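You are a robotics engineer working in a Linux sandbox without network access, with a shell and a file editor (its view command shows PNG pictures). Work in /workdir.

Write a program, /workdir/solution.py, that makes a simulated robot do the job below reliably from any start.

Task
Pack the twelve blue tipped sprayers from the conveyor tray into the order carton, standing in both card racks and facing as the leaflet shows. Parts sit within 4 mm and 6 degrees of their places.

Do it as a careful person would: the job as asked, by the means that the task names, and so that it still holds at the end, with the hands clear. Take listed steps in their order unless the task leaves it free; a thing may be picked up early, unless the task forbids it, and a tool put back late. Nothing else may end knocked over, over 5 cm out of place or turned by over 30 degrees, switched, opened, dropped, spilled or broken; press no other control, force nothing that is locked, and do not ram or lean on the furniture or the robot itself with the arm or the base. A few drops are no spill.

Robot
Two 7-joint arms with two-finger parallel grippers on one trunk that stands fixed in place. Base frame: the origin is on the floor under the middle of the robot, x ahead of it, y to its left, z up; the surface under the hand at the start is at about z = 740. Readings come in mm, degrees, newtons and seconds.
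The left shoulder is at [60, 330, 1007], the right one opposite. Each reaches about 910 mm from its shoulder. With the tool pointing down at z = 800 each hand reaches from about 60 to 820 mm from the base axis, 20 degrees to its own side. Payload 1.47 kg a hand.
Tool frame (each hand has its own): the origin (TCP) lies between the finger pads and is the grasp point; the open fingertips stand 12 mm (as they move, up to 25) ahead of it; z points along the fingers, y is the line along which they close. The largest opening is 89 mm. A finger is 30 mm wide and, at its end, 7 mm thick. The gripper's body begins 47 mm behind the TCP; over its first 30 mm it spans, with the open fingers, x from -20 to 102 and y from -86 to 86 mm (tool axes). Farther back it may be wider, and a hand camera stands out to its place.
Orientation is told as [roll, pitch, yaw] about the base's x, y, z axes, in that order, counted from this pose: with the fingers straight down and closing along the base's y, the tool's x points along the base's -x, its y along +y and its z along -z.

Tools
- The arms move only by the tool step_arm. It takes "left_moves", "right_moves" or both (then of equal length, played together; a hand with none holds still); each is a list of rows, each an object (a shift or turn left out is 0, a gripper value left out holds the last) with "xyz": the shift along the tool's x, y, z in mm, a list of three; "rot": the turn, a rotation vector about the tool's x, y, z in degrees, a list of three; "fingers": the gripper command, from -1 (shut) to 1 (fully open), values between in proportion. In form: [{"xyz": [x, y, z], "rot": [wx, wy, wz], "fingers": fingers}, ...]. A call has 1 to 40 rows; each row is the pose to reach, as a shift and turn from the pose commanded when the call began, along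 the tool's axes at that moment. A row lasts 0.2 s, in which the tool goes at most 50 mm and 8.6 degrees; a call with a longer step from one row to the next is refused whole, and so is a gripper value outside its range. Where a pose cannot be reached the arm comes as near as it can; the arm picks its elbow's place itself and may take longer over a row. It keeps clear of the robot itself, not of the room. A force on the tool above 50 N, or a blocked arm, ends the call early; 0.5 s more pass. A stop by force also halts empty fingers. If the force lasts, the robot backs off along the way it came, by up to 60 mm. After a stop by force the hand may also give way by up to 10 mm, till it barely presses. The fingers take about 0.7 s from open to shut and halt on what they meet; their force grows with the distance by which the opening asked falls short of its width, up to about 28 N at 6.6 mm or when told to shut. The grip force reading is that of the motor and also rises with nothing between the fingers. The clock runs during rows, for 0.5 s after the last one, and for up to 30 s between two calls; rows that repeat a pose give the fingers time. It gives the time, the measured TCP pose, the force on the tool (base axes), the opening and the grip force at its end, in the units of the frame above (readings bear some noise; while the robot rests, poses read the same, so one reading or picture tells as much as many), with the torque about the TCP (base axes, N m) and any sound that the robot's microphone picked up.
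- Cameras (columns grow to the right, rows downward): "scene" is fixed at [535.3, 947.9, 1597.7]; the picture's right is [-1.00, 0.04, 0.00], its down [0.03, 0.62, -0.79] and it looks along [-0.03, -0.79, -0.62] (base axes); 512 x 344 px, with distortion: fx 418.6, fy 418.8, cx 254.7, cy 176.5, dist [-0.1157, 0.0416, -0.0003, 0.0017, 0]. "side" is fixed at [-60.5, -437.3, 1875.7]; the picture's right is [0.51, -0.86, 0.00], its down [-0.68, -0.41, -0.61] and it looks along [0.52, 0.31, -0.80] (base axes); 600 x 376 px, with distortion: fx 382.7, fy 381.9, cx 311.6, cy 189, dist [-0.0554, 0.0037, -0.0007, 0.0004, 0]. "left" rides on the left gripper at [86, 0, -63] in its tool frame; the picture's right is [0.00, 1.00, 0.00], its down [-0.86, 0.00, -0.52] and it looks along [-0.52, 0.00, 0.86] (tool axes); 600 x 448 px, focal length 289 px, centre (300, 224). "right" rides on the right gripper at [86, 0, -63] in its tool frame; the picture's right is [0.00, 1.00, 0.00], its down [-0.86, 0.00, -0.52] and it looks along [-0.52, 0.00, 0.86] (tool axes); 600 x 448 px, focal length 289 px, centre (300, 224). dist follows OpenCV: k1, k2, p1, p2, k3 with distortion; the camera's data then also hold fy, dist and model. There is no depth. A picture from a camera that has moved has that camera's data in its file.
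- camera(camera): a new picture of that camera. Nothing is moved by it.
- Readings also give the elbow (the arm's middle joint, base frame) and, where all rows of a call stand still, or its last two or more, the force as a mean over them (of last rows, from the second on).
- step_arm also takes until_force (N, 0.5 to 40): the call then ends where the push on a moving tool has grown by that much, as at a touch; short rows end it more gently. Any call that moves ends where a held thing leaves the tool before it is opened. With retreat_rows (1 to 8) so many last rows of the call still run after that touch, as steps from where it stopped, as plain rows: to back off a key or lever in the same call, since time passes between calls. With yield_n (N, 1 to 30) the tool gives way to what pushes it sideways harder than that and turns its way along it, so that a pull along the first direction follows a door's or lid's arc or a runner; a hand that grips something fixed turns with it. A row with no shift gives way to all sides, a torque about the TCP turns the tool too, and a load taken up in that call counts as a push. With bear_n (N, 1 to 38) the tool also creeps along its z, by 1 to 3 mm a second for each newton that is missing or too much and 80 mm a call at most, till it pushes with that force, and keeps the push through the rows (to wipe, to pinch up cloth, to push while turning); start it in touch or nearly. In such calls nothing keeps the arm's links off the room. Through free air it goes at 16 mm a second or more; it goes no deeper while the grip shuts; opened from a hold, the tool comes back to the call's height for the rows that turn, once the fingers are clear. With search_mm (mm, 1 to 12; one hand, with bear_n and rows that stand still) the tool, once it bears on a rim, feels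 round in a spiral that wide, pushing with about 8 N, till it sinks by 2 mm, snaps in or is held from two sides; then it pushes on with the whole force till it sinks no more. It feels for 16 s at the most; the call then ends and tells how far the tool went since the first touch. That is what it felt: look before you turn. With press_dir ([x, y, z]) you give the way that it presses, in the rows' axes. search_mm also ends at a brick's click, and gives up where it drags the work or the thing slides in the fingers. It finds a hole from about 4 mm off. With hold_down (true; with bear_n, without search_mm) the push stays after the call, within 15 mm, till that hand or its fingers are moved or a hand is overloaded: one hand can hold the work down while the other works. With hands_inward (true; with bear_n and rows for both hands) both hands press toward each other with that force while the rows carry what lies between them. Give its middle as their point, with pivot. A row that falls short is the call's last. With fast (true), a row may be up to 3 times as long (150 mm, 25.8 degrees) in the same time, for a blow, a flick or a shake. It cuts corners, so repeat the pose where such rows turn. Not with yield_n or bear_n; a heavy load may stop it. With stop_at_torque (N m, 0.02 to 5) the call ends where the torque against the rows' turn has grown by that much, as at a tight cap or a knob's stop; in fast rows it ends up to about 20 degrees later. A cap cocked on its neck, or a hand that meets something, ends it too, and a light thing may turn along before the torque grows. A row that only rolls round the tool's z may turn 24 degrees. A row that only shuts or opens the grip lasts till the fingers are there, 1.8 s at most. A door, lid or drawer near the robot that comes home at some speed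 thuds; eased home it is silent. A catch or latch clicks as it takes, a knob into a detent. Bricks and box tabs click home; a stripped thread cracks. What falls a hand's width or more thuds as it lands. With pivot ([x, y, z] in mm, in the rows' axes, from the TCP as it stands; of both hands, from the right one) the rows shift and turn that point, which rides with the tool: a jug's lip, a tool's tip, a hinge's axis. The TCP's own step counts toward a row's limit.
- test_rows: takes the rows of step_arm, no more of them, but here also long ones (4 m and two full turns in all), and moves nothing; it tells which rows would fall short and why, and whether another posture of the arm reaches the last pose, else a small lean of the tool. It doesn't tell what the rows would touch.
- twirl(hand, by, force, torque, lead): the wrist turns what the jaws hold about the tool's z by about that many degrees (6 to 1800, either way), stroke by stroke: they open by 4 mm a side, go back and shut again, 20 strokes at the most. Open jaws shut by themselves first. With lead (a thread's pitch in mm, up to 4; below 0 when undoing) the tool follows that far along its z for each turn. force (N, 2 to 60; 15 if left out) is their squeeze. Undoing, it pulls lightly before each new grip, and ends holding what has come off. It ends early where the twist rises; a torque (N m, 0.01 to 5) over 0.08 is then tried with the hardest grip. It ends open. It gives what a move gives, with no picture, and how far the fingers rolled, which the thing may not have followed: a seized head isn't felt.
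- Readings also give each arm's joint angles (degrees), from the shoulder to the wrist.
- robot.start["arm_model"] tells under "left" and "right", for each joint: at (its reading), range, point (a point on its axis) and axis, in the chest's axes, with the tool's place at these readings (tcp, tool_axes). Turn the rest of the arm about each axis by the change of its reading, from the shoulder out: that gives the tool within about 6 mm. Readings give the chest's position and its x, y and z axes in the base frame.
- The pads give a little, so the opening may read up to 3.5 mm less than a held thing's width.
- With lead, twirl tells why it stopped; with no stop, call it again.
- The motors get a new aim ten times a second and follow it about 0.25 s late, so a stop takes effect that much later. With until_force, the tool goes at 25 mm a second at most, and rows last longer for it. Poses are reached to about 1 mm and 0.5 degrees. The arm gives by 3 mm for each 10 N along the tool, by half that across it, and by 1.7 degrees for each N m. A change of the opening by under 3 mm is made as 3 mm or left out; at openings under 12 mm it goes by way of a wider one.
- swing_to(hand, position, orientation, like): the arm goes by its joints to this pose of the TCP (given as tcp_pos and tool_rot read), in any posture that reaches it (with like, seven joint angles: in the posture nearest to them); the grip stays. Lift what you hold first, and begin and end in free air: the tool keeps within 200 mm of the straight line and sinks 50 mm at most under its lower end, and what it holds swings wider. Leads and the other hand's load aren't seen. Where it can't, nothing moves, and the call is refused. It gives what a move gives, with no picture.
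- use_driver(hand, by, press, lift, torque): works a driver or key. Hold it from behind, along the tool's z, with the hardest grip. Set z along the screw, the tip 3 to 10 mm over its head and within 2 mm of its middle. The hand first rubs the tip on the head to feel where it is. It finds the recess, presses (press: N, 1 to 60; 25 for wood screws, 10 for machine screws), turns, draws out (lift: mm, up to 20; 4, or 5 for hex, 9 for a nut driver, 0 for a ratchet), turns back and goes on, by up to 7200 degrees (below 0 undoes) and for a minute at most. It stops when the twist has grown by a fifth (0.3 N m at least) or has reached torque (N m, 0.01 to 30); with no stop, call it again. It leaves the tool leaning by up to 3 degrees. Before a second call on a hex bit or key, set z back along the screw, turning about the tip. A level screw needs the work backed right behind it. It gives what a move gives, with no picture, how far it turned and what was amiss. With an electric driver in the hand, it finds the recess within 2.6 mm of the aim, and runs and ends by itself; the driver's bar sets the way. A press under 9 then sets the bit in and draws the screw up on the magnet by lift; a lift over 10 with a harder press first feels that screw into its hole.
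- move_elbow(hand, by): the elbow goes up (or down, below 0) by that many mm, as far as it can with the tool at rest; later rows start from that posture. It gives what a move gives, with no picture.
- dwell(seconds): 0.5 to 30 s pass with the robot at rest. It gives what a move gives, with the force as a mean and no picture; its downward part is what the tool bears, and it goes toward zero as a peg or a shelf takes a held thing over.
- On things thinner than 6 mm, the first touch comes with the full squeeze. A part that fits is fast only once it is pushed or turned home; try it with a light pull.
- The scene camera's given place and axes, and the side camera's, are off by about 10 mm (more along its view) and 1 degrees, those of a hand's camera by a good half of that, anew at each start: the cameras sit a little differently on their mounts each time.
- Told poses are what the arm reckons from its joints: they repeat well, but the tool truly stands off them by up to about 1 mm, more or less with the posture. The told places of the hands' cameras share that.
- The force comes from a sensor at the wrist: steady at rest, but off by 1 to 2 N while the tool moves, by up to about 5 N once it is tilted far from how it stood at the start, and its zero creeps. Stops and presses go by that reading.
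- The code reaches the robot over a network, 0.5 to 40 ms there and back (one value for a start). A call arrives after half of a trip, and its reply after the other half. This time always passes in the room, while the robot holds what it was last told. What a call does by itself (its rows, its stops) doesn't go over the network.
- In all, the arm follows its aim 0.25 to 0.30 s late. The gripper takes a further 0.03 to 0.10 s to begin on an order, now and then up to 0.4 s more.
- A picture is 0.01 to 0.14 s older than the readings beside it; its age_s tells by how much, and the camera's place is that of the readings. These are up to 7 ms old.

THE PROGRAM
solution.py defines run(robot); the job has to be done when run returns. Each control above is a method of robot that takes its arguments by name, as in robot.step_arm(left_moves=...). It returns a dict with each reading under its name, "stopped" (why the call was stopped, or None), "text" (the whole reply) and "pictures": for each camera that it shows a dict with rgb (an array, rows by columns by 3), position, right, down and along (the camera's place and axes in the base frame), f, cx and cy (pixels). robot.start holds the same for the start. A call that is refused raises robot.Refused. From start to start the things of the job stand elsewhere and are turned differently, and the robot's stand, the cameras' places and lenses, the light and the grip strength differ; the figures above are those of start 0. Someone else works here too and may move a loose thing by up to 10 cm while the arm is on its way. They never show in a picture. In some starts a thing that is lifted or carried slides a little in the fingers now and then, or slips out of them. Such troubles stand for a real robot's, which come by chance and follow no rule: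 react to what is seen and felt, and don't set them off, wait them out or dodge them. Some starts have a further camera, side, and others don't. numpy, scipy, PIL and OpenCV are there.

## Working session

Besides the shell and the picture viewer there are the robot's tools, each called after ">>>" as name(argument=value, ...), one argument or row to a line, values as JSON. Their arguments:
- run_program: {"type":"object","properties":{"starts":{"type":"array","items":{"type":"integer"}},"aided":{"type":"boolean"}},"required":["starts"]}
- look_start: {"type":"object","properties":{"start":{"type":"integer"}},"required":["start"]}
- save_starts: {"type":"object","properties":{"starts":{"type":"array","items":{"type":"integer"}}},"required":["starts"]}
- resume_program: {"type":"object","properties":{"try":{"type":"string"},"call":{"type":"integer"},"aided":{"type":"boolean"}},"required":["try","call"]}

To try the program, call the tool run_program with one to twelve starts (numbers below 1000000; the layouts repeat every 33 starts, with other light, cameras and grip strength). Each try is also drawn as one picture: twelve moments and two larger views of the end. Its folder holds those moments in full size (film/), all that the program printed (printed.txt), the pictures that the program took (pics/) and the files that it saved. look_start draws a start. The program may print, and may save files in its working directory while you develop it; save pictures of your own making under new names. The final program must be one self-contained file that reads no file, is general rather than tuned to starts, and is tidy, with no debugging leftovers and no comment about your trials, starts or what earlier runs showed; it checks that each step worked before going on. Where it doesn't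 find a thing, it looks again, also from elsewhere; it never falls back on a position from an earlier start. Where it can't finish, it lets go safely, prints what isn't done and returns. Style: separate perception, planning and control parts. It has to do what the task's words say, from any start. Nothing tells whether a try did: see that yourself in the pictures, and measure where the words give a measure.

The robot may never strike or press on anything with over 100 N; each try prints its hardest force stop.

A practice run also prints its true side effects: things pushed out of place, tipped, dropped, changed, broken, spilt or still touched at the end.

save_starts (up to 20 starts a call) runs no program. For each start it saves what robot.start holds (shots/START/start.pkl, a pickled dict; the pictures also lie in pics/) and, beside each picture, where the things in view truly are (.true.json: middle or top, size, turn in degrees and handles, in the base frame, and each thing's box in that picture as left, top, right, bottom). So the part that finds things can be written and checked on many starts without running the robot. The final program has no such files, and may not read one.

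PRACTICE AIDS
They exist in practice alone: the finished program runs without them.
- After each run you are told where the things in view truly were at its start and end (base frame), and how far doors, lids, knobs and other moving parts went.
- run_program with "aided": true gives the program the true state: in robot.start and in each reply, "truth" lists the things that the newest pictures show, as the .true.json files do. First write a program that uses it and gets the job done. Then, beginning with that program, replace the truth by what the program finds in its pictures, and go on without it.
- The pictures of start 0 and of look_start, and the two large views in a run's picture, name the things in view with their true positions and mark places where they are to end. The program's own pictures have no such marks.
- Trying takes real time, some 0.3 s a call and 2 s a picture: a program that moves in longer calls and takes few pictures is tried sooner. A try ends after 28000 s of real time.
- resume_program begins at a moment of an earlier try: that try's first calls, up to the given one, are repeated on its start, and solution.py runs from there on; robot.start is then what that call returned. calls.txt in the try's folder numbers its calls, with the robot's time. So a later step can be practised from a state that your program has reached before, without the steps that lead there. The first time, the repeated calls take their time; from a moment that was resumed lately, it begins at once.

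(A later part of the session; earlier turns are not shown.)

```bash
cd /workdir && cat src/a_head.py src/b_vision.py
```

```text
"""Packs twelve blue tipped sprayers into the order carton, as the leaflet shows.

The two card racks go into the carton side by side; six sprayers then stand in the far half with
their tips to the robot's left, and six in the near half with their tips to its right.

Lengths are in mm and angles in degrees. A pose is a 4 x 4 matrix in the robot's base frame.
"""
import collections
import contextlib
import itertools

import cv2
import numpy as np
from scipy import ndimage
from scipy.spatial.transform import Rotation

# ======================================================================================
# Shapes of the things and of the robot
# ======================================================================================

TABLE_Z = 740.0
TRAY_DECK_Z = 850.0

# Carton: origin in the middle of its floor, x along its length.
CARTON_FLOOR_Z = 746.0
CARTON_HALF = (160.3, 97.2)
# Lines along its rim, from the wall's inner edge to the flap's fold: kind of edge, then the distance
# from the middle and the height at the end walls and at the side walls.
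CARTON_RIM = (("light", (160.3, 135.2), (97.2, 140.0)), ("seam", (164.7, 136.1), (100.9, 142.1)),
              ("colour", (169.4, 138.7), (105.8, 144.2)))

# Rack: origin in the middle of its deck, x along its length. A card tab stands across the middle.
RACK_HEIGHT = 74.0
RACK_HALF = (158.0, 47.0)
RACK_SLOT_Y = 48.5
TAB_HEIGHT = 64.0
HOLES = np.array([[-131, 8, 0], [-82.5, 8, 0], [-34, 8, 0],
                  [34, -8, 0], [82.5, -8, 0], [131, -8, 0]], float)
RECESS_RADIUS = 16.3
RECESS_DEPTH = 4.0

# Sprayer: origin in the middle of the collar's foot, x toward the tip.
# Head and nozzle are given by their cross sections: x, half width, bottom, top.
HEAD = np.array([[-30.5, 10.6, 28.5, 57.6], [-22.0, 13.2, 23.4, 62.2], [2.6, 13.4, 23.0, 61.0],
                 [3.6, 13.9, 23.0, 60.95], [16.8, 11.45, 33.0, 58.1]])
NOZZLE = np.array([[16.8, 8.45, 36.4, 53.2], [43.5, 8.8, 36.2, 53.5], [45.8, 6.5, 37.5, 51.3]])
# Lines across its top that show from close by: kind of edge, x, z, half length.
SPRAYER_LINES = (("light", 43.5, 53.5, 7), ("seam", 29.8, 53.3, 7.5), ("light", 16.8, 58.1, 9),
                 ("colour", 3.35, 61.0, 11))
COLLAR_RADIUS = 15.0
TUBE_LENGTH = 62.0
TUBE_TIP = (0.0, 0.0, -TUBE_LENGTH)

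# Robot.
SHOULDER = {"left": np.array([60.0, 330.0, 1007.0]), "right": np.array([60.0, -330.0, 1007.0])}
FULL_OPENING = 89.0
CAMERA_IN_TOOL = np.array([[0.0, -0.85603, -0.51692, 86.2], [1.0, 0.0, 0.0, 0.0],
                           [0.0, -0.51692, 0.85603, -63.1], [0.0, 0.0, 0.0, 1.0]])


# ======================================================================================
# Geometry
# ======================================================================================

def shift(x=0.0, y=0.0, z=0.0):
    pose = np.eye(4)
    pose[:3, 3] = x, y, z
    return pose


def twist(vector):
    """The pose given by a shift and a rotation vector."""
    pose = shift(*vector[:3])
    pose[:3, :3] = cv2.Rodrigues(np.radians(np.asarray(vector[3:6], float)))[0]
    return pose


def as_vector(pose):
    return np.append(pose[:3, 3], Rotation.from_matrix(pose[:3, :3]).as_rotvec(degrees=True))


def turn(axis, angle):
    return twist([0, 0, 0] + [angle * (axis == name) for name in "xyz"])


def upright(x, y, z, yaw=0.0):
    return shift(x, y, z) @ turn("z", yaw)


def inverse(pose):
    return np.linalg.inv(pose)


def carry(pose, points):
    """Points moved by a pose, or by each of a stack of poses."""
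    points = np.asarray(points, float)
    moved = points @ np.swapaxes(pose[..., :3, :3], -1, -2)
    return moved + (pose[..., None, :3, 3] if points.ndim > 1 else pose[..., :3, 3])


def wrap(angle, period=360.0):
    return (angle + period / 2) % period - period / 2


def yaw_of(pose):
    return np.degrees(np.arctan2(pose[1, 0], pose[0, 0]))


def tilt_of(pose):
    return np.degrees(np.arccos(np.clip(pose[2, 2], -1, 1)))


def gap(a, b):
    """Distance and angle between two poses."""
    return np.linalg.norm(as_vector(inverse(a) @ b).reshape(2, 3), axis=1)


def between(a, b, share):
    """The pose that lies this share of the straight way from a to b."""
    return a @ twist(share * as_vector(inverse(a) @ b))


def flat_distance(a, b):
    return np.hypot(*(a[:2, 3] - b[:2, 3]))


def unit(vectors):
    return vectors / np.maximum(np.linalg.norm(vectors, axis=-1, keepdims=True), 1e-9)


def span(reach, step):
    """Values from -reach to reach."""
    count = int(round(reach / step))
    return np.arange(-count, count + 1) * float(step)


def varied(pose, pivot, xs=(0,), ys=(0,), zs=(0,), rolls=(0,), pitches=(0,), yaws=(0,)):
    """A stack of poses: this one, shifted and turned about the pivot in all the given ways."""
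    turns = np.array([shift(*pivot) @ twist([0, 0, 0, *angles]) @ inverse(shift(*pivot))
                      for angles in itertools.product(rolls, pitches, yaws)])
    shifts = np.array([shift(*step) for step in itertools.product(xs, ys, zs)])
    return (pose @ shifts[:, None] @ turns[None]).reshape(-1, 4, 4)


# ======================================================================================
# Perception: pictures and outlines
# ======================================================================================

def sample(image, pixels):
    """Values of an image between its pixels."""
    flat = (pixels.reshape(-1, 2) - 0.5).astype(np.float32)
    padded = np.pad(flat, ((0, -len(flat) % 1024 or 1024), (0, 0))).reshape(-1, 1024, 2)
    values = cv2.remap(image, padded, None, cv2.INTER_LINEAR, borderMode=cv2.BORDER_REPLICATE)
    return values.reshape((-1,) + image.shape[2:])[:len(flat)].reshape(pixels.shape[:-1] + image.shape[2:])


def ramp(values, low, high):
    return np.clip((values - low) / (high - low), 0, 1)


def boxed(low, high):
    """A box as the planes (normal, offset) that bound it."""
    return np.vstack([np.c_[np.eye(3), high], np.c_[-np.eye(3), -np.asarray(low, float)]])


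def hidden_by(solids, points, eye):
    """Which points lie behind one of these convex solids, seen from the eye."""
    solids = np.asarray(solids)
    outside = np.einsum("spk,nk->nsp", solids[..., :3], points) - solids[..., 3]
    closing = np.einsum("spk,nk->nsp", solids[..., :3], unit(eye - points))
    crossing = -outside / np.where(np.abs(closing) < 1e-9, 1e-9, closing)
    enter = np.where(closing <= -1e-9, crossing, 0.0).max(axis=2)
    leave = np.where(closing > -1e-9, crossing, np.inf).min(axis=2)
    far = np.linalg.norm(eye - points, axis=1)[:, None]
    return (np.minimum(leave, far) - np.maximum(enter, 0.0) > 0.5).any(axis=1)


def told_pose(picture):
    """Where the robot reckons that the camera was."""
    pose = shift(*picture["position"])
    axes = np.column_stack([picture["right"], picture["down"], picture["along"]])
    pose[:3, :3] = Rotation.from_matrix(axes).as_matrix()
    return pose


class View:
    """One picture of a hand camera. `mount` is the camera's true place against its told one."""

    def __init__(self, picture, mount, opening):
        self.told = told_pose(picture)
        self.tool = self.told @ inverse(CAMERA_IN_TOOL)
        self.mount = mount
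        self.opening = opening
        self.focal = picture["f"]
        self.centre = np.array([picture["cx"], picture["cy"]], float)
        rgb = cv2.GaussianBlur(np.asarray(picture["rgb"], np.float32), (0, 0), 0.6)
        self.size = np.array(rgb.shape[1::-1])
        red, green, blue = cv2.split(rgb)
        light = np.log(rgb.mean(axis=2) + 15)
        self.layers = {"colour": rgb / 255, "light": light, "seam": light, "blue": (blue - (red + green) / 2) / 255}
        self.blue = (ramp((blue - np.maximum(red, green)) / (blue + 12), 0.22, 0.34)
                     * ramp((red - green) / (blue + 12), -0.16, -0.08))
        self.white = (ramp(rgb.min(axis=2), 60, 130) * (1 - self.blue)
                      * ramp((blue - np.maximum(red, green)) / (blue + 12), -0.2, -0.08))

    @property
    def camera(self):
        return self.told @ self.mount

    def pixels(self, points):
        """Where points that are given in the camera's frame show."""
        return points[..., :2] / np.maximum(points[..., 2:], 1.0) * self.focal + self.centre

    def project(self, points):
        return self.pixels(carry(inverse(self.camera), points))

    def inside(self, pixels, margin=3):
        return ((pixels > margin) & (pixels < self.size - margin)).all(axis=-1)

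    def behind_fingers(self, points):
        half = self.opening / 2 + 1.5
        solids = []
        for side in (1, -1):
            for x, outer, z in ((16, 14, (-26, 19)), (15, 36, (-60, -13))):
                low, high = sorted((side * half, side * (half + outer)))
                solids.append(boxed([-x, low, z[0]], [x, high, z[1]]))
        to_tool = inverse(self.tool)
        return hidden_by(solids, carry(to_tool, points), (to_tool @ self.camera)[:3, 3])

    def shows(self, points):
        return self.inside(self.project(points)) & ~self.behind_fingers(points)

    def from_above(self, image, xs, ys, z):
        """An image as it would look from straight above, if all lay at the height z."""
        grid = np.stack(np.broadcast_arrays(xs[:, None], ys[None, :], z), axis=-1)
        pixels = self.project(grid.reshape(-1, 3)).reshape(len(xs), len(ys), 2)
        return sample(image, pixels), self.inside(pixels)


class Outline:
    """Points on the edges of a thing, in its own frame, as one view may show them.

    `sides` point to the side of each edge where the layer is higher. The layer "colour" takes any
    change of colour as an edge, and "seam" a thin dark line.
    """
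    WEAKEST = {"light": 0.06, "blue": 0.05, "colour": 0.05, "seam": 0.03}

    def __init__(self, view, layer, points, tangents, sides):
        self.view, self.layer = view, layer
        self.points, self.tangents, self.sides = points, tangents, sides
        self.normals = self.marks = self.found = None

    def keep(self, chosen):
        return Outline(self.view, self.layer, self.points[chosen], self.tangents[chosen], self.sides[chosen])

    def in_picture(self, to_camera):
        """Pixels of the points, and the edges' normals there."""
        pixels, ahead, beside = (self.view.pixels(carry(to_camera, self.points + step))
                                 for step in (0.0, self.tangents, self.sides))
        normals = unit(ahead - pixels)[..., ::-1] * [1, -1]
        flip = np.where((normals * (beside - pixels)).sum(axis=-1) < 0, -1, 1)
        return pixels, normals * flip[..., None]

    def strength(self, before, middle, after):
        if self.layer == "seam":
            return (before + after) / 2 - middle
        return np.linalg.norm(after - before, axis=-1) / np.sqrt(2) if self.layer == "colour" else after - before

    def contrast(self, to_cameras, width):
        """For each of many poses, how well each point lies on an edge, from -1 to 1."""
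        pixels, normals = self.in_picture(to_cameras)
        image = self.view.layers[self.layer]
        edge = self.strength(*(sample(image, pixels + k * width * normals) for k in (-1, 0, 1)))
        return np.clip(edge / (4 * self.WEAKEST[self.layer]), -1, 1) * self.view.inside(pixels)

    def search(self, to_camera, reach):
        """Marks the strongest edge within `reach` pixels of each point."""
        pixels, self.normals = self.in_picture(to_camera)
        steps = span(reach + 1.5, 0.5)
        line = pixels[:, None] + steps[:, None] * self.normals[:, None]
        along = self.normals[:, None, ::-1] * [1, -1]
        profile = sum(sample(self.view.layers[self.layer], line + k * along) for k in (-1, 0, 1)) / 3
        edge = self.strength(profile[:, :-4], profile[:, 2:-2], profile[:, 4:])
        steps = steps[2:-2]
        peak = (edge[:, 1:-1] >= edge[:, :-2]) & (edge[:, 1:-1] > edge[:, 2:])
        worth = peak * edge[:, 1:-1] / (1 + (steps[1:-1] / reach) ** 2)
        rows, best = np.arange(len(edge)), worth.argmax(axis=1) + 1
        before, top, after = (edge[rows, best + k] for k in (-1, 0, 1))
        fine = np.clip((before - after) / np.minimum(before - 2 * top + after, -1e-9) / 2, -1, 1)
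        self.marks = pixels + (steps[best] + fine / 2)[:, None] * self.normals
        self.found = peak[rows, best - 1] & (top > self.WEAKEST[self.layer]) & self.view.inside(self.marks)

    def misses(self, to_camera):
        """Distances in pixels between the points and their marks."""
        return ((self.view.pixels(carry(to_camera, self.points)) - self.marks) * self.normals).sum(axis=1)


def solve_marks(outlines, to_cameras, values, spread, scale, rounds=3):
    """Robust least squares: the values for which to_cameras(values) lays the outlines on their marks.

    `spread` is how far each value is expected to lie from zero. Also gives the share of points that fit.
    """
    def misses(trial):
        return np.concatenate([outline.misses(pose) for outline, pose in zip(outlines, to_cameras(trial))])

    found = np.concatenate([outline.found for outline in outlines])
    prior = np.diag(1 / np.square(spread))
    for _ in range(rounds):
        now = misses(values)
        slope = np.column_stack([(misses(values + 0.01 * step) - now) / 0.01 for step in np.eye(len(values))])
        weighted = slope.T * found / (1 + (now / scale) ** 2) * 4
        values = values - np.linalg.solve(weighted @ slope + prior, weighted @ now + prior @ values)
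    return values, np.mean(found & (np.abs(misses(values)) < 0.8))


def fit_pose(outlines, guess, spread, reaches, pivot=(0, 0, 0)):
    """Lays the outlines of one thing on the pictures' edges. Gives its pose and the share that fits.

    `spread` is the guess's uncertainty along and about the thing's own axes through the pivot.
    """
    outlines = [outline for outline in outlines if len(outline.points)]
    if sum(len(outline.points) for outline in outlines) < 12:
        return guess, 0.0
    before, after = guess @ shift(*pivot), inverse(shift(*pivot))
    cameras = [inverse(outline.view.camera) @ before for outline in outlines]

    def to_cameras(trial):
        step = twist(trial) @ after
        return [camera @ step for camera in cameras]

    values, share = np.zeros(6), 0.0
    for reach in reaches:
        for outline, pose in zip(outlines, to_cameras(values)):
            outline.search(pose, reach)
        values, share = solve_marks(outlines, to_cameras, values, np.maximum(spread, 1e-3), max(0.35, reach / 4))
    return before @ twist(values) @ after, share


def peaks(score, least, apart):
    """Indices of the local maxima of a map, best first."""
    rows, columns = np.nonzero((score >= least) & (score == ndimage.maximum_filter(score, apart)))
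    order = np.argsort(-score[rows, columns])
    return rows[order], columns[order]


def line_points(start, end, step, margin=1.0):
    """Evenly spaced points on a line, and its direction at each."""
    start, end = np.asarray(start, float), np.asarray(end, float)
    length = np.linalg.norm(end - start)
    count = max(1, int(round((length - 2 * margin) / step)))
    places = margin + (np.arange(count) + 0.5) / count * (length - 2 * margin)
    direction = (end - start) / length
    return start + places[:, None] * direction, np.tile(direction, (count, 1))


# ======================================================================================
# Perception: racks, carton and the cameras' mounts
# ======================================================================================

ON_A_LEVEL = (5, 5, 0, 0, 0, 3)


def hole_outline(view, rack, holes=range(6)):
    """The rims of a rack's recesses, as far as the view shows them."""
    angles = np.radians(np.arange(0, 360, 10))
    out = np.column_stack([np.cos(angles), np.sin(angles), 0 * angles])
    sides = np.tile(out, (len(holes), 1))
    points = np.repeat(HOLES[list(holes)], len(out), axis=0) + RECESS_RADIUS * sides
    outline = Outline(view, "light", points, np.cross([0, 0, 1], sides), sides)
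    tab = boxed([-3, -RACK_HALF[1], 0], [3, RACK_HALF[1], TAB_HEIGHT + 2])
    eye = (inverse(rack) @ view.camera)[:3, 3]
    return outline.keep(view.shows(carry(rack, points)) & ~hidden_by([tab], points, eye))


def holes_matched(outline, rack, least=20):
    """The holes of whose rims most of the visible points, and at least so many, lie on their marks."""
    fits = outline.found & (np.abs(outline.misses(inverse(outline.view.camera) @ rack)) < 0.8)
    owners = np.abs(outline.points[:, :1] - HOLES[:, 0]).argmin(axis=1)
    fitting, visible = (np.bincount(chosen, minlength=len(HOLES)) for chosen in (owners[fits], owners))
    return [int(hole) for hole in np.flatnonzero(fitting >= np.maximum(least, 0.55 * visible))]


def find_holes(view, deck_z):
    """Middles of the dark round recesses that the view shows at this height."""
    xs, ys = np.arange(250, 1000, 2.0), np.arange(-900, 500, 2.0)
    light, seen = view.from_above(view.layers["light"], xs, ys, deck_z)
    radius = np.hypot(*np.meshgrid(span(24, 2), span(24, 2)))
    means, variance = [], 0.002
    for low, high in ((9, 14), (19, 23)):
        ring = ((radius >= low) & (radius <= high)).astype(np.float32)
        ring /= ring.sum()
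        means.append(cv2.filter2D(light, -1, ring))
        variance = variance + cv2.filter2D(light * light, -1, ring) - means[-1] ** 2
    score = (means[1] - means[0]) / np.sqrt(np.maximum(variance, 0.002))
    rows, columns = peaks(score * ndimage.minimum_filter(seen, 15), 0.9, 15)
    return np.column_stack([xs[rows], ys[columns]])[:40]


def match_holes(holes, deck_z):
    """The rack pose that explains most of the holes, and which holes these are."""
    best, pose, used = 0.0, None, []
    for i, j in itertools.permutations(range(len(holes)), 2):
        seen = holes[j] - holes[i]
        for a, b in ((0, 5), (0, 4), (1, 4), (0, 3)):
            model = (HOLES[b] - HOLES[a])[:2]
            if abs(np.hypot(*seen) / np.hypot(*model) - 1) > 0.06:
                continue
            yaw = np.degrees(np.arctan2(seen[1], seen[0]) - np.arctan2(model[1], model[0]))
            trial = upright(*(holes[i] + holes[j]) / 2, deck_z, yaw) @ shift(*-(HOLES[a] + HOLES[b]) / 2)
            distances = np.linalg.norm(carry(trial, HOLES)[:, None, :2] - holes, axis=2)
            near = distances.min(axis=1) < 8
            worth = near.sum() - distances.min(axis=1)[near].mean() / 10
            if near.sum() >= 4 and worth > best:
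                best, pose, used = worth, trial, distances.argmin(axis=1)[near]
    return pose, used


def find_racks(view, deck_z, spread=ON_A_LEVEL):
    """Poses and outlines of the empty racks whose decks lie at this height."""
    holes, racks = find_holes(view, deck_z), []
    while True:
        guess, used = match_holes(holes, deck_z)
        if guess is None:
            return racks
        holes = np.delete(holes, used, axis=0)
        guess = upright(*guess[:3, 3], wrap(yaw_of(guess), 180))
        outline = hole_outline(view, guess)
        pose, share = fit_pose([outline], guess, spread, (5, 4, 2.5, 1.5, 1.5))
        if share > 0.5 and len(holes_matched(outline, pose)) >= 4:
            racks.append((pose, outline))


def refit_rack(view, rack, hole, holes, hidden=None):
    """A standing rack's pose, measured anew for one hole on some empty ones, and which of these were seen.

    hidden(points) tells which points lie behind something else.
    """
    outline = hole_outline(view, rack, holes)
    if hidden is not None:
        outline = outline.keep(~hidden(carry(rack, outline.points)))
    if len(outline.points) < 12:
        return rack, []
    poses = varied(rack, (0, 0, 0), xs=span(7, 0.5), ys=span(7, 0.5))
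    guess = poses[outline.contrast(inverse(view.camera) @ poses, 1.5).mean(axis=1).argmax()]
    pose, _ = fit_pose([outline], guess, (3, 3, 0, 0, 0, 0.2), (2, 1.5, 1.5), HOLES[hole])
    return pose, holes_matched(outline, pose, 12)


def rack_is_at(view, rack):
    pose, seen = refit_rack(view, rack, 2, range(len(HOLES)))
    return len(seen) >= 3 and flat_distance(pose, rack) < 4


def fit_held_rack(view, expected):
    """The pose of the rack whose tab is between the fingers, or None."""
    pinch = (0, 0, TAB_HEIGHT - 8)
    poses = varied(expected, pinch, xs=span(2, 2), ys=span(16, 2), zs=np.arange(-15, 7, 3), rolls=span(8, 4))
    contrast = hole_outline(view, expected).keep(slice(None, None, 2)).contrast(inverse(view.camera) @ poses, 3)
    for guess in poses[np.argsort(-contrast.sum(axis=1))[:3]]:
        outline = hole_outline(view, guess)
        pose, share = fit_pose([outline], guess, (1, 5, 5, 4, 1, 1), (6, 4, 3, 2, 2), pinch)
        if share > 0.4:
            return pose
    return None


def find_mount(views, deck_z):
    """A hand camera's true place against its told one, from racks seen from several sides."""
    racks, outlines, owners = [], [], []
    for view in views:
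        for pose, outline in find_racks(view, deck_z, (8, 8, 8, 1, 1, 3)):
            known = [k for k, rack in enumerate(racks)
                     if flat_distance(rack, pose) < 45 and abs(wrap(yaw_of(rack) - yaw_of(pose))) < 5]
            if not known:
                racks.append(upright(*pose[:2, 3], deck_z, yaw_of(pose)))
            owners.append(known[0] if known else len(racks) - 1)
            outlines.append(outline)
    if not owners or np.bincount(owners).max() < 4:
        return None

    # Unknown are the mount, what the arm is off by in each view, and where the racks stand.
    def to_cameras(values):
        mount, *errors = map(twist, values[:6 + 6 * len(views)].reshape(-1, 6))
        backs = {view: inverse(view.tool @ error @ inverse(view.tool) @ view.told @ mount)
                 for view, error in zip(views, errors)}
        poses = [rack @ upright(x, y, 0, yaw)
                 for rack, (x, y, yaw) in zip(racks, values[-3 * len(racks):].reshape(-1, 3))]
        return [backs[outline.view] @ poses[k] for outline, k in zip(outlines, owners)]

    spread = np.array([5] * 3 + [0.6] * 3 + ([0.5] * 3 + [0.2] * 3) * len(views) + [20, 20, 3] * len(racks))
    values, share = np.zeros(len(spread)), 0.0
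    for scale in (10, 3, 1, 0.6):
        values, share = solve_marks(outlines, to_cameras, values, spread, scale)
    return twist(values[:6]) if share > 0.55 else None


def carton_outlines(view, step):
    """The lines along the carton's rim."""
    outlines = []
    for layer, *walls in CARTON_RIM:
        parts = []
        for axis, side in itertools.product((0, 1), (1, -1)):
            out, reach = side * np.eye(3)[axis], np.eye(3)[1 - axis] * CARTON_HALF[1 - axis]
            middle = out * walls[axis][0] + [0, 0, walls[axis][1]]
            points, tangents = line_points(middle - reach, middle + reach, step * CARTON_HALF[1 - axis], 10)
            parts.append((points, tangents, np.tile(out, (len(points), 1))))
        outlines.append(Outline(view, layer, *map(np.vstack, zip(*parts))))
    return outlines


def spot_carton(view, near, reach, step):
    """The place within this reach of a pose where the carton's rim fits best."""
    poses = varied(shift(*near[:2, 3], CARTON_FLOOR_Z), (0, 0, 0), xs=span(reach, step), ys=span(reach, step))
    to_cameras = inverse(view.camera) @ poses
    return poses[sum(outline.contrast(to_cameras, 1.5).sum(axis=1) for outline in carton_outlines(view, 0.3)).argmax()]


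def fit_carton(view, near):
    """The carton's pose from a view from right above it, or None."""
    guess = spot_carton(view, near, 20, 1)
    outlines = [outline.keep(view.shows(carry(guess, outline.points))) for outline in carton_outlines(view, 0.08)]
    pose, share = fit_pose(outlines, guess, (3, 3, 2, 0, 0, 1), (2.5, 2, 1.5, 1.5))
    return upright(*pose[:2, 3], CARTON_FLOOR_Z, yaw_of(pose)) if share > 0.7 else None
```

```bash
cd /workdir && cat src/c_sprayer.py src/d_plan.py
```

```text
# ======================================================================================
# Perception: sprayers
# ======================================================================================

class Loft:
    """A body made of rectangular cross sections along x: its convex pieces and its edges."""

    def __init__(self, sections):
        rings = [np.array([[x, w, top], [x, w, low], [x, -w, low], [x, -w, top]]) for x, w, low, top in sections]
        caps = np.array([[-1.0, 0, 0], [1.0, 0, 0]])
        faces = [unit(np.cross(b - a, np.roll(a, -1, axis=0) - a)) for a, b in zip(rings, rings[1:])]
        self.solids = [np.vstack([np.c_[normals, (normals * a).sum(axis=1)], np.c_[caps, [-a[0, 0], b[0, 0]]]])
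                       for normals, a, b in zip(faces, rings, rings[1:])]
        edges = [(a[k], b[k], normals[k - 1], normals[k])
                 for normals, a, b in zip(faces, rings, rings[1:]) for k in range(4)]
        around = [np.tile(caps[0], (4, 1))] + faces + [np.tile(caps[1], (4, 1))]
        edges += [(ring[k], ring[(k + 1) % 4], around[i][k], around[i + 1][k])
                  for i, ring in enumerate(rings) for k in range(4)]
        parts = []
        for start, end, first, second in edges:
            points, tangents = line_points(start, end, 1.5, 0.8)
            parts.append((points, tangents, np.tile(first, (len(points), 1)), np.tile(second, (len(points), 1))))
        self.points, self.tangents, self.first, self.second = map(np.vstack, zip(*parts))
        self.top = np.array([[x, share * np.interp(x, sections[:, 0], sections[:, 1]),
                              np.interp(x, sections[:, 0], sections[:, 3])]
                             for x in np.linspace(sections[0, 0] + 4, sections[-1, 0] - 3, 8)
                             for share in (-0.75, 0, 0.75)])

    def outline(self, view, layer, eye, up):
        """The contour as seen from the eye or, given the way up, the rim of the faces that the light falls on."""
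        sight = unit(eye - self.points)
        facing = [(normals * sight).sum(axis=1) > 0 for normals in (self.first, self.second)]
        if up is not None:
            facing = [faces & (normals @ up > 0.6) for faces, normals in zip(facing, (self.first, self.second))]
        inward = -unit(self.first + self.second)
        return Outline(view, layer, self.points, self.tangents, inward).keep(facing[0] != facing[1])


HEAD_LOFT, NOZZLE_LOFT = Loft(HEAD), Loft(NOZZLE)
HEAD_MIDDLE = (0.0, 0.0, 53.0)
GOOD_FIT = 0.55


def cross_line(view, layer, x, z, half_length, side):
    points, tangents = line_points([x, -half_length, z], [x, half_length, z], half_length / 6)
    return Outline(view, layer, points, tangents, np.tile([side, 0.0, 0.0], (len(points), 1)))


def behind_sprayer(view, pose, points):
    """Which points a sprayer's head and nozzle hide."""
    back = inverse(pose)
    return hidden_by(HEAD_LOFT.solids + NOZZLE_LOFT.solids, carry(back, points), (back @ view.camera)[:3, 3])


def sprayer_outlines(view, pose):
    """The contour of a sprayer's nozzle, the rim of its head's upper face, and the lines across them."""
    eye = (inverse(pose) @ view.camera)[:3, 3]
    front = HEAD[-1, 0]
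    nozzle = NOZZLE_LOFT.outline(view, "blue", eye, None)
    head = HEAD_LOFT.outline(view, "colour", eye, pose[2, :3])
    blue_ends = (front + 0.35, NOZZLE[0, 3]) if eye[0] > front else (front, HEAD[-1, 3])
    outlines = [nozzle.keep(nozzle.points[:, 0] > front + 1), head.keep(head.points[:, 0] < front - 0.1),
                cross_line(view, "blue", *blue_ends, NOZZLE[0, 1] - 1, 1)]
    if np.linalg.norm(eye - HEAD_MIDDLE) < 140:
        outlines += [cross_line(view, *line, -1) for line in SPRAYER_LINES]
    places = [carry(pose, outline.points + [0, 0, 0.2]) for outline in outlines]
    return [outline.keep(view.shows(points) & ~behind_sprayer(view, pose, points))
            for outline, points in zip(outlines, places)]


def sprayer_colours(view, poses):
    """For each of many poses, how blue the nozzle's top and how white the head's top is, from 0 to 1."""
    to_cameras = inverse(view.camera) @ poses
    shares = []
    for image, loft in ((view.blue, NOZZLE_LOFT), (view.white, HEAD_LOFT)):
        pixels = view.pixels(carry(to_cameras, loft.top))
        shares.append((sample(image, pixels) * view.inside(pixels)).mean(axis=-1))
    return shares


def rank_sprayers(view, poses, width):
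    """Poses that are turned much alike, sorted by how well colours and edges fit."""
    to_cameras = inverse(view.camera) @ poses
    score = sum(sprayer_colours(view, poses))
    for outline in sprayer_outlines(view, poses[len(poses) // 2]):
        if len(outline.points):
            contrast = outline.keep(slice(None, None, 2)).contrast(to_cameras, width)
            score = score + contrast.mean(axis=1) * min(1.0, len(outline.points) / 40)
    return poses[np.argsort(-score)]


def refine_sprayer(view, guess, spread):
    """A sprayer's exact pose near the guess, and how well it fits, from 0 to 1."""
    pose, _ = fit_pose(sprayer_outlines(view, guess), guess, spread, (4, 3, 2), HEAD_MIDDLE)
    pose, share = fit_pose(sprayer_outlines(view, pose), pose, spread, (2, 1.5, 1.5), HEAD_MIDDLE)
    return pose, share * (min(sprayer_colours(view, pose)) > 0.5)


def fit_sprayer(view, poses, spread, width=2.0, tries=3):
    """The best fitting pose that the most promising of these poses lead to, and how well it fits."""
    fits = [refine_sprayer(view, pose, spread) for pose in rank_sprayers(view, poses, width)[:tries]]
    return max(fits, key=lambda fit: fit[1])


def fit_upright_sprayer(view, guess, reach=8):
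    poses = varied(guess, HEAD_MIDDLE, xs=span(reach, 1), ys=span(reach, 1), yaws=span(9, 3))
    return fit_sprayer(view, poses, (3, 3, 0, 0, 0, 3))


def fit_held_sprayer(view, expected):
    """The pose of the sprayer between the fingers. It can only slide and turn in their plane."""
    fits = []
    for poses in (varied(expected, HEAD_MIDDLE, xs=span(8, 1), zs=np.arange(-16, 7, 2), pitches=span(9, 3)),
                  varied(expected, HEAD_MIDDLE, xs=span(16, 2), ys=span(1.5, 1.5), zs=np.arange(-24, 10, 3),
                         pitches=span(30, 5))):
        fits.append(fit_sprayer(view, poses, (4, 1, 4, 0.1, 4, 0.5), tries=5))
        if fits[-1][1] > 0.8:
            break
    return max(fits, key=lambda fit: fit[1])


def fit_sprayer_in_hole(view, seat):
    """The pose of a sprayer whose tube is in this hole: upright, or else leaning or turned."""
    pose, share = fit_upright_sprayer(view, seat, 6)
    if share > 0.75 and flat_distance(pose, seat) < 3:
        return pose, share
    rough = varied(seat, (0, 0, 0), rolls=span(28, 4), pitches=span(28, 4), yaws=span(40, 10))
    rough[:, 2, 3] += COLLAR_RADIUS * np.sqrt(1 - np.minimum(rough[:, 2, 2], 1) ** 2)
    rough = rough[sum(sprayer_colours(view, rough)).argmax()]
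    poses = varied(rough, HEAD_MIDDLE, xs=span(7, 1), ys=span(5, 1), yaws=span(12, 4))
    fits = (pose, share), fit_sprayer(view, poses, (3, 3, 3, 4, 4, 4), tries=5)
    return max(((pose, share * (flat_distance(pose, seat) < 16)) for pose, share in fits), key=lambda fit: fit[1])


def find_upright_sprayers(view, foot_z, xs, ys):
    """Poses of the blue tipped sprayers that stand at this height within the given ranges of x and y."""
    xs, ys = np.arange(*xs, 2.0), np.arange(*ys, 2.0)
    blue, seen = view.from_above(view.blue, xs, ys, foot_z + NOZZLE[1, 3])
    blue = cv2.GaussianBlur(blue * seen, (0, 0), 4)
    nozzle_middle = (NOZZLE[:2, 0].mean(), 0, 0)
    sprayers = []
    for row, column in zip(*peaks(blue, 0.4, 17)):
        centred = shift(xs[row], ys[column], foot_z) @ inverse(shift(*nozzle_middle))
        rough = varied(centred, nozzle_middle, xs=span(12, 3), ys=span(12, 3), yaws=np.arange(0, 360, 10))
        colours = sum(sprayer_colours(view, rough))
        yaws = np.array([yaw_of(pose) for pose in rough])
        first = colours.argmax()
        second = np.where(np.abs(wrap(yaws - yaws[first])) > 40, colours, 0).argmax()
        pose, share = max((fit_upright_sprayer(view, rough[k]) for k in (first, second)), key=lambda fit: fit[1])
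        if share > GOOD_FIT and all(flat_distance(pose, other) > 25 for other in sprayers):
            sprayers.append(pose)
    return sprayers


# ======================================================================================
# Planning
# ======================================================================================

class Trouble(Exception):
    """A step did not work."""


class Dropped(Trouble):
    """The held thing has left the fingers."""


REACH = 643.0
FINGERS_DOWN = np.diag([1.0, -1.0, -1.0, 1.0])


def hand_pose(heading, lean):
    """Fingers down, the camera toward the heading, and the wrist leaning away from the camera."""
    return turn("z", heading) @ turn("y", -lean) @ FINGERS_DOWN


HOME = {"left": (shift(440, 450, 1100) @ hand_pose(-90, 25), [0, -5, -10, 105, 25, 75, -95]),
        "right": (shift(440, -470, 1100) @ hand_pose(90, 25), [0, -5, 10, 105, 25, 75, -95])}


# ---- Paths and reach ----------------------------------------------------------------

def straight_path(corners, step):
    """Poses on straight lines through the corners, at most `step` mm, and as many degrees up to 8, apart."""
    path = corners[:1]
    for start, end in zip(corners, corners[1:]):
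        count = int(max(1, *np.ceil(gap(start, end) / (step, min(step, 8.0)))))
        path += [between(start, end, k / count) for k in range(1, count + 1)]
    return path


def nearest_on_path(path, pose):
    points = []
    for start, end in zip(path, path[1:]):
        along = end[:3, 3] - start[:3, 3]
        share = (pose[:3, 3] - start[:3, 3]) @ along / max(along @ along, 1e-9)
        points.append(between(start, end, np.clip(share, 0, 1)))
    return min(points, key=lambda point: gap(point, pose).sum())


def stretch(hand, tool):
    """How far upper arm and forearm have to span for this pose of the tool."""
    axis = tool[:3, 2]
    wrist = tool[:3, 3] - 247 * axis - SHOULDER[hand]
    along = wrist @ axis
    return np.hypot(np.sqrt(wrist @ wrist - along ** 2) - 76, along)


def wrist_turn(hand, tool):
    """The angle from the way out from the shoulder to the camera's side of the hand; it must stay within 165."""
    outward = tool[:2, 3] - SHOULDER[hand][:2]
    return wrap(yaw_of(tool) - np.degrees(np.arctan2(outward[1], outward[0])))


def turn_outward(hand, start, end):
    """A corner, if one is needed, that makes the wrist turn the way round that it can."""
    angle = wrist_turn(hand, end) - wrist_turn(hand, start)
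    if abs(angle) < 140:
        return []
    corner = turn("z", angle / 2) @ start
    corner[:3, 3] = (start[:3, 3] + end[:3, 3]) / 2
    return [within_reach(hand, corner)]


def within_reach(hand, tool):
    """The pose, moved level toward the shoulder as far as the reach demands."""
    inward = unit(np.append(SHOULDER[hand][:2] - tool[:2, 3], 0))
    for distance in range(0, 400, 4):
        if stretch(hand, shift(*distance * inward) @ tool) <= REACH:
            return shift(*distance * inward) @ tool
    raise Trouble("a pose is out of reach")


def least_tilt(hand, tools, start=0.0):
    """The smallest tilt toward the robot, from the start on, at which all of tools(tilt) are within reach."""
    for tilt in np.arange(start, 40, 0.5):
        if all(stretch(hand, tool) <= REACH for tool in tools(tilt)):
            return tilt
    raise Trouble("a place is out of reach")


def tipped(pose, tilt, pivot):
    """The pose, tipped toward the robot about a point."""
    return shift(*pivot) @ turn("y", -tilt) @ inverse(shift(*pivot)) @ pose


def ring(radius, count):
    """Level shifts all around a place."""
    angles = np.radians(np.arange(count) * 360 / count)
    return [shift(radius * np.cos(angle), radius * np.sin(angle), 0) for angle in angles]


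# ---- Views --------------------------------------------------------------------------

def viewpoint(hand, x, y, z, heading, lean=25):
    """The tool's pose that brings the camera to a place, or as near to it as the arm reaches.

    The heading counts toward the other arm's side.
    """
    turned = hand_pose(heading if hand == "right" else -heading, lean)
    return within_reach(hand, shift(*np.array([x, y, z]) - carry(turned, CAMERA_IN_TOOL[:3, 3])) @ turned)


def survey_points(hand, x, y, z):
    """Views of one spot from several sides and heights, as needed to find a camera's mount."""
    side = 1 if hand == "right" else -1
    views = ((0, 0, 0, 90, 25), (-50, -40, -30, 45, 32), (30, 0, -90, 0, 12), (-60, 30, 0, -35, 25),
             (-20, -70, -50, 20, 25), (0, 50, -40, 105, 10), (0, 0, -100, 85, 25))
    return [viewpoint(hand, x + dx, y + side * dy, z + dz, heading, lean) for dx, dy, dz, heading, lean in views]


# ---- Racks --------------------------------------------------------------------------

TAB_GRIP_HEIGHT = 44.0
TAB_NIP_HEIGHT = 66.0            # with the fingertips alone, which fit between two sprayers
TAB_WIDTHS = (2.0, 7.0)
RACK_CARRY_HEIGHT = 164.0        # over its place in the carton


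def slot_of(carton, index):
    """The place of the left or the right rack."""
    return carton @ shift(0, (1, -1)[index] * RACK_SLOT_Y, RACK_HEIGHT)


def rack_error(rack, slot):
    """How far a rack's holes are from their places at the most."""
    return np.linalg.norm(carry(rack, HOLES) - carry(slot, HOLES), axis=1).max()


def rack_grip(rack, grip, tilt):
    return tipped(rack @ grip, tilt, (rack @ grip)[:3, 3])


def plan_rack_grip(rack, height, goals):
    """How to hold a rack that is to pass these poses: the tool's pose in its frame, and the tilt to get at it."""
    plans = []
    for heading, lean in itertools.product((90, -90), (0, 8, 16, 24)):
        grip = shift(0, 0, height) @ hand_pose(heading, lean)
        if abs(wrist_turn("right", rack @ grip)) > 150:
            continue
        if any(stretch("right", goal @ grip) > REACH for goal in goals):
            continue
        with contextlib.suppress(Trouble):
            tilt = least_tilt("right", lambda t: [shift(0, 0, up) @ rack_grip(rack, grip, t) for up in (0, 45)])
            plans.append((tilt + lean / 20 + (heading < 0), grip, tilt))
    if not plans:
        raise Trouble("a rack is out of reach")
    return min(plans, key=lambda plan: plan[0])[1:]


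# ---- Sprayers -----------------------------------------------------------------------

Place = collections.namedtuple("Place", "rack hole heading")

# The far half with the tips to the left, then the near half. No sprayer stands behind the one being set.
PLACES = ([Place(rack, hole, 90) for hole in (5, 4, 3) for rack in (0, 1)]
          + [Place(rack, hole, -90) for hole in (2, 1, 0) for rack in (1, 0)])
# The left hand takes every sprayer from the tray. Those for the far half it hands on by way of this place.
RELAY = Place(0, 1, 0)

SPRAYER_GRIP = shift(-7, 0, 58) @ hand_pose(0, 25)
HEAD_WIDTHS = (24.0, 33.0)
CARRY_TIP_Z = 935.0
WALL_TILT = 4.5                  # keeps the outer finger off the carton's end wall


def seat_of(rack, place):
    return rack @ upright(*HOLES[place.hole] - [0, 0, RECESS_DEPTH], place.heading)


def wall_tilt(place):
    return {0: -WALL_TILT, len(HOLES) - 1: WALL_TILT}.get(place.hole, 0.0)


def sits_right(sprayer, seat, leniency=1.0):
    error = inverse(seat) @ sprayer
    off = np.linalg.norm((carry(error, HEAD_MIDDLE) - HEAD_MIDDLE)[:2])
    return max(off / 3.2, tilt_of(error) / 4.5, abs(yaw_of(error)) / 3.5) < leniency


def between_fingers(held):
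    """A sprayer's pose in the tool's frame, as it is when the shut fingers have centred and aligned its head."""
    slid = SPRAYER_GRIP @ held
    x, _, z = carry(slid, HEAD_MIDDLE)
    pitch = np.degrees(np.arctan2(-slid[2, 0], slid[0, 0]))
    return inverse(SPRAYER_GRIP) @ shift(x, 0, z) @ turn("y", pitch) @ inverse(shift(*HEAD_MIDDLE))


def around_head(sprayer, grip, tilt):
    """The tool's pose with the tilted, open fingers on either side of a sprayer's head."""
    return tipped(sprayer @ grip, tilt, carry(sprayer, HEAD_MIDDLE))


def opening_around_head(tilt, play):
    return 2 * HEAD[:, 1].max() + 21 * abs(np.sin(np.radians(tilt))) + 2 * play


class Passage:
    """A sprayer's way into or out of its hole, tipped toward the robot no more than walls and reach demand."""

    def __init__(self, hand, seat, held=inverse(SPRAYER_GRIP), tilt=0.0):
        self.hand, self.seat, self.grip = hand, seat, inverse(held)
        self.tilt = least_tilt(hand, lambda t: [around_head(seat, self.grip, t) @ shift(0, 0, -up) for up in (0, 25)],
                               tilt)

    def seated(self, tilt):
        """The sprayer on the edge of its collar, which leans clear of the recess's rim."""
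        edge = self.seat[:3, 3] - [np.sign(tilt) * COLLAR_RADIUS, 0, 0]
        return shift(0.6 * RECESS_DEPTH * np.tan(np.radians(tilt))) @ tipped(self.seat, tilt, edge)

    def tool(self, lift):
        """The tool's pose with the sprayer drawn up along its tube by so much."""
        def tool(tilt):
            return self.seated(tilt) @ shift(0, 0, lift) @ self.grip

        return tool(least_tilt(self.hand, lambda tilt: [tool(tilt)], self.tilt))

    def aloft(self, tip_z):
        """The tool's pose with the tube's tip at this height right over the hole."""
        tip = np.append(self.seat[:2, 3], tip_z)

        def tool(tilt):
            return tipped(upright(*tip + [0, 0, TUBE_LENGTH], yaw_of(self.seat)), tilt, tip) @ self.grip

        return tool(least_tilt(self.hand, lambda tilt: [tool(tilt)]))

    def lift_at(self, tool):
        """How far the sprayer is from being seated at this pose of the tool."""
        return (inverse(self.seated(self.tilt)) @ tool @ inverse(self.grip))[2, 3]
```

```bash
cd /workdir && cat src/e_arm.py && cat dev/hook.py
```

```text
# ======================================================================================
# Control
# ======================================================================================

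class Arm:
    """Moves one arm by poses in the base frame and takes its camera's pictures."""
    LEVEL = np.diag([-1.0, 1.0, -1.0])

    def __init__(self, robot, hand):
        self.robot, self.hand = robot, hand
        self.reading = robot.start
        self.bias = np.zeros(3)      # the tool's place as the camera's data give it, against its reading
        self.looks = 0
        self.aim = self.pose         # the pose last commanded, from which the next rows count
        self.mount = np.eye(4)       # the camera's true place against its told one
        self.held = None             # the held thing's pose in the tool's frame
        self.width = 0.0             # the opening at which it was gripped
        self.source = None           # where it was taken from

    @property
    def pose(self):
        pose = shift(*self.reading[self.hand + "_tcp_pos"] + self.bias)
        turned = Rotation.from_euler("xyz", self.reading[self.hand + "_tool_rot"], degrees=True)
        pose[:3, :3] = turned.as_matrix() @ self.LEVEL
        return pose

    @property
    def opening(self):
        return self.reading[self.hand + "_opening"]

    def call(self, tool, **arguments):
        try:
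            self.reading = tool(**arguments)
        except self.robot.Refused as refusal:
            raise Trouble(f"the {self.hand} arm refused a move: {refusal}") from refusal

    def check_hold(self):
        if self.held is not None and (self.opening < self.width / 2 or "left the tool" in str(self.reading["stopped"])):
            self.held, self.aim = None, self.pose
            raise Dropped(f"something slipped out of the {self.hand} hand")

    def play(self, targets, step, opening=None, **options):
        """Leads the tool through the targets in straight lines. Tells why it was stopped, if it was."""
        path = straight_path([self.aim, *targets], step)
        while len(path) > 1:
            part, path = path[:39], path[38:]
            vectors = [as_vector(inverse(self.aim) @ pose).tolist() for pose in part[1:] + part[-1:] * 2]
            fingers = {} if opening is None or self.held is not None else {"fingers": 2 * opening / FULL_OPENING - 1}
            rows = [{"xyz": vector[:3], "rot": vector[3:], **fingers} for vector in vectors]
            self.call(self.robot.step_arm, **{self.hand + "_moves": rows}, **options)
            stopped = self.reading["stopped"]
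            self.aim = nearest_on_path(part, self.pose) if stopped else between(part[-1], self.pose, 0.4)
            if (gap(self.aim, self.pose) > (2.0, 1.2)).any():
                self.aim = self.pose
            self.check_hold()
            if stopped:
                return stopped
        return None

    def move(self, *targets, step=45.0, opening=None):
        """A move through free air."""
        for way in (turn_outward(self.hand, self.aim, targets[0]) + list(targets), targets[-1:]):
            stopped = self.play(way, step, opening)
            if stopped and "force" in stopped:
                raise Trouble(f"the {self.hand} hand met something: {stopped}")
            if not stopped and (gap(self.pose, targets[-1]) < (3, 2)).all():
                return
        raise Trouble(f"the {self.hand} arm did not get where it should")

    def touch(self, *targets, step=5.0, force=3.0):
        """A slow move that ends at the first touch. Tells whether it touched."""
        return bool(self.play(targets, step, until_force=force))

    def feel(self, target, step=5.0, force=3.0):
        """A slow move that ends where a touch is felt twice at the same spot. Tells whether it was."""
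        last = None
        for _ in range(6):
            if not self.touch(target, step=step, force=force):
                return False
            if gap(self.aim, target)[0] < 1 or last is not None and gap(last, self.pose)[0] < 1.5:
                break
            last, step = self.pose, min(step, 2.5)
        return True

    def set_fingers(self, opening):
        self.held = None
        self.call(self.robot.step_arm, **{self.hand + "_moves": [{"fingers": 2 * opening / FULL_OPENING - 1}]})

    def seize(self, held, widths):
        """Shuts the fingers on a thing with this pose in the tool's frame. Tells whether its width is as expected."""
        former = self.opening
        self.set_fingers(0)
        if widths[0] < self.opening < widths[1]:
            self.held, self.width, self.source = held, self.opening, self.pose @ held
        else:
            self.set_fingers(former)
        return self.held is not None

    def back_off(self, distance, step=10.0):
        """Draws the hand back along its fingers."""
        self.move(self.aim @ shift(0, 0, -distance), step=step)

    def lift(self, height, step=15.0):
        """Raises the held thing along its own upright axis."""
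        self.move(self.aim @ self.held @ shift(0, 0, height) @ inverse(self.held), step=step)

    def put_back(self):
        """Sets the held thing, which must hang free, down where it was taken from."""
        grip = inverse(self.held)
        self.move(within_reach(self.hand, shift(0, 0, 170) @ self.source @ grip),
                  within_reach(self.hand, self.source @ shift(0, 0, 80) @ grip), step=25)
        self.feel(self.source @ grip)
        self.set_fingers(self.width + 8)
        self.back_off(40)

    def rise(self, z, step=45.0):
        if self.aim[2, 3] < z - 3:
            self.move(within_reach(self.hand, shift(0, 0, z - self.aim[2, 3]) @ self.aim), step=step)

    def go_home(self):
        """To the waiting place beside the work, in a posture from which all later moves are possible."""
        home, posture = HOME[self.hand]
        if (gap(home, self.pose) < (5, 3)).all():
            return
        self.rise(1010 if self.held is None else 1100)
        angles = Rotation.from_matrix(home[:3, :3] @ self.LEVEL).as_euler("xyz", degrees=True)
        self.call(self.robot.swing_to, hand=self.hand, position=home[:3, 3].tolist(), orientation=angles.tolist(),
                  like=posture)
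        self.aim = self.pose
        self.check_hold()

    def look(self):
        view = View(self.robot.camera(camera=self.hand)["pictures"][self.hand], self.mount, self.opening)
        self.looks += 1
        change = (view.tool - self.pose)[:3, 3] / self.looks
        self.bias, self.aim = self.bias + change, shift(*change) @ self.aim
        return view

    def look_from(self, *targets, **options):
        self.move(*targets, **options)
        return self.look()


# ---- dev hook ----
import json, sys, time, traceback
np.set_printoptions(precision=1, suppress=True, linewidth=200)
def log(*a):
    with open('log.txt', 'a') as f: print(*a, file=f)
def P6(p):
    e = Rotation.from_matrix(p[:3, :3]).as_euler('xyz', degrees=True)
    return '[%.1f %.1f %.1f | %.1f %.1f %.1f]' % (*p[:3, 3], *e)
STATE = {'n': 0, 'truth': None, 'pic': 0, 'packer': None, 'last': None}
def callers():
    f = sys._getframe(2); names = []
    while f:
        if type(f.f_locals.get('self')).__name__ in ('Packer', 'Arm') and f.f_code.co_name not in ('call', 'play', 'work', 'insist', '__play', '__held', '__sight', '__meas'): names.append(f.f_code.co_name)
        f = f.f_back
    return names
class Spy:
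    def __init__(s, robot):
        s.robot = robot; s.start = robot.start; s.Refused = robot.Refused
    def __getattr__(s, name):
        fn = getattr(s.robot, name)
        def call(**kw):
            names = callers()
            try: r = fn(**kw)
            except s.robot.Refused as e:
                log('REFUSED', name, names[:3], e); raise
            STATE['n'] += 1; STATE['last'] = r
            if r.get('truth'): STATE['truth'] = r['truth']
            hs = [h for h in ('left', 'right') if h + '_moves' in kw or kw.get('hand') == h or kw.get('camera') == h]
            extra = [x[:400].replace('the force on the tool changed by as much as was asked', 'TOUCH').replace('the commanded pose now lies on the row\'s line, as far along as', '~') for x in r['text'].split('\n') if not any(x.startswith(k) for k in ('t:', 'left_', 'right_', 'chest', 'left joints', 'right joints'))]
            if name == 'camera':
                if hs:
                    h = hs[0]; STATE['pic'] += 1
                    pk = STATE['packer']
                    with open('pictruth.jsonl', 'a') as f:
                        print(json.dumps({'n': STATE['n'], 'hand': h, 'tag': names[:4], 'op': getattr(pk, h).opening,
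                                          'mount': getattr(pk, h).mount.tolist(), 'truth': r.get('truth')}), file=f)
                log(STATE['n'], 'PIC', kw['camera'], '<'.join(names[:4]))
            else:
                for h in hs:
                    log(STATE['n'], 't%.0f' % r['t'], h[0], '<'.join(names[:3]), len(kw.get(h + '_moves', [])), r[h + '_tcp_pos'], r[h + '_tool_rot'], 'F', r[h + '_force'], 'op', r[h + '_opening'],
                        'q', np.round(r[h + '_joint angles']).astype(int).tolist(), *extra)
            return r
        return call
def true_near(name, point):
    ts = [t for t in STATE['truth'] or [] if name in t['name']]
    return min(ts, key=lambda t: np.linalg.norm(np.array(t['centre']) - point)) if ts else None
def vs_sprayer(p):
    c = carry(p, [8, 0, 0]); t = true_near('sprayer', c)
    if t is None: return ''
    return 'err %s yaw %.1f tilt %.1f/%s' % (c - t['centre'], wrap(yaw_of(p) - t['yaw']), tilt_of(p), t['tilt'])
def vs_rack(p):
    c = carry(p, [0, 0, -5]); t = true_near('rack', c)
    if t is None: return ''
    return 'err %s yaw %.1f tilt %.1f/%s' % (c - t['centre'], wrap(yaw_of(p) - t['yaw'] - 90, 180), tilt_of(p), t['tilt'])
def spy(name, describe):
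    fn = globals().get(name)
    if fn is None: return
    def wrapped(*a, **k):
        STATE['depth'] = STATE.get('depth', 0) + 1; t = time.process_time()
        try: r = fn(*a, **k)
        finally: STATE['depth'] -= 1
        if STATE['depth'] == 0:
            try: log('    >', name, '%.1fs' % (time.process_time() - t), describe(r, *a))
            except Exception as e: log('    > spy error', name, repr(e))
        return r
    globals()[name] = wrapped
def d_spr(r, *a): return '%s q %.2f %s' % (P6(r[0]), r[1], vs_sprayer(r[0]))
def d_held(r, view, expected, *a): return d_spr(r) + ' vs expected ' + P6(inverse(expected) @ r[0])
def d_rack(r, *a): return 'None' if r is None else P6(r) + ' ' + vs_rack(r)
spy('find_racks', lambda r, *a: '; '.join(d_rack(p) for p, _ in r))
spy('refit_rack', lambda r, *a: d_rack(r[0]) + str(r[1]))
spy('fit_held_rack', lambda r, v, e, *a: d_rack(r) + ('' if r is None else ' vs expected ' + P6(inverse(e) @ r)))
spy('find_mount', lambda r, *a: 'None' if r is None else P6(r) + str(np.round(Rotation.from_matrix(r[:3, :3]).as_rotvec(degrees=True), 2).tolist()))
spy('spot_carton', lambda r, *a: P6(r))
spy('rack_is_at', lambda r, *a: r)
spy('fit_carton', lambda r, *a: ('None' if r is None else P6(r)) + str([(t['name'][13:], t.get('pivot')) for t in STATE['truth'] or [] if 'flap' in t['name']]))
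spy('fit_upright_sprayer', d_spr)
spy('fit_sprayer_in_hole', d_spr)
spy('fit_held_sprayer', d_held)
spy('find_upright_sprayers', lambda r, *a: '%d\n        ' % len(r) + '\n        '.join(P6(p) + ' ' + vs_sprayer(p) for p in r))
_init = Packer.__init__
def __init(self, robot):
    _init(self, robot); STATE['packer'] = self
Packer.__init__ = __init
_trouble = Trouble.__init__
def __trouble(self, *a):
    _trouble(self, *a)
    if callers(): log('TROUBLE', type(self).__name__, *a, callers()[:4])
Trouble.__init__ = __trouble
_run = run
def run(robot):
    try: _run(Spy(robot))
    except Exception:
        log(traceback.format_exc()); print(traceback.format_exc()[-600:])
    log('END calls', STATE['n'], 'pics', STATE['pic'], 'cpu %.0f' % time.process_time())

_play = Arm.play
def __play(self, *a, **k):
    r = _play(self, *a, **k); e = as_vector(inverse(self.aim) @ self.pose)
    if np.abs(e[:3]).max() > .8 or np.abs(e[3:]).max() > .5: log('      aim-err', e)
    return r
Arm.play = __play
_check = Packer.check_grip
def __held(self, arm, view):
    held, m = arm.held, arm.mount; r = _check(self, arm, view)
    log('    > held', 'SLID ' + P6(inverse(held) @ arm.held) if r else 'same', P6(SPRAYER_GRIP @ arm.held), 'dm %.1f' % (arm.mount[0, 3] - m[0, 3]), vs_sprayer(view.tool @ arm.held))
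    return r
Packer.check_grip = __held
_sight = Packer.sight_hole
def __sight(self, arm, view, place, seat):
    r = _sight(self, arm, view, place, seat); log('    > sight', tuple(place), 'NONE' if r is seat else r[:2, 3] - seat[:2, 3]); return r
Packer.sight_hole = __sight
_meas = Packer.measure_sprayers
def __meas(self):
    r = _meas(self); log('    > measured', {tuple(k)[:2]: np.round(v, 1).tolist() for k, v in sorted(r.items())}); return r
Packer.measure_sprayers = __meas
```

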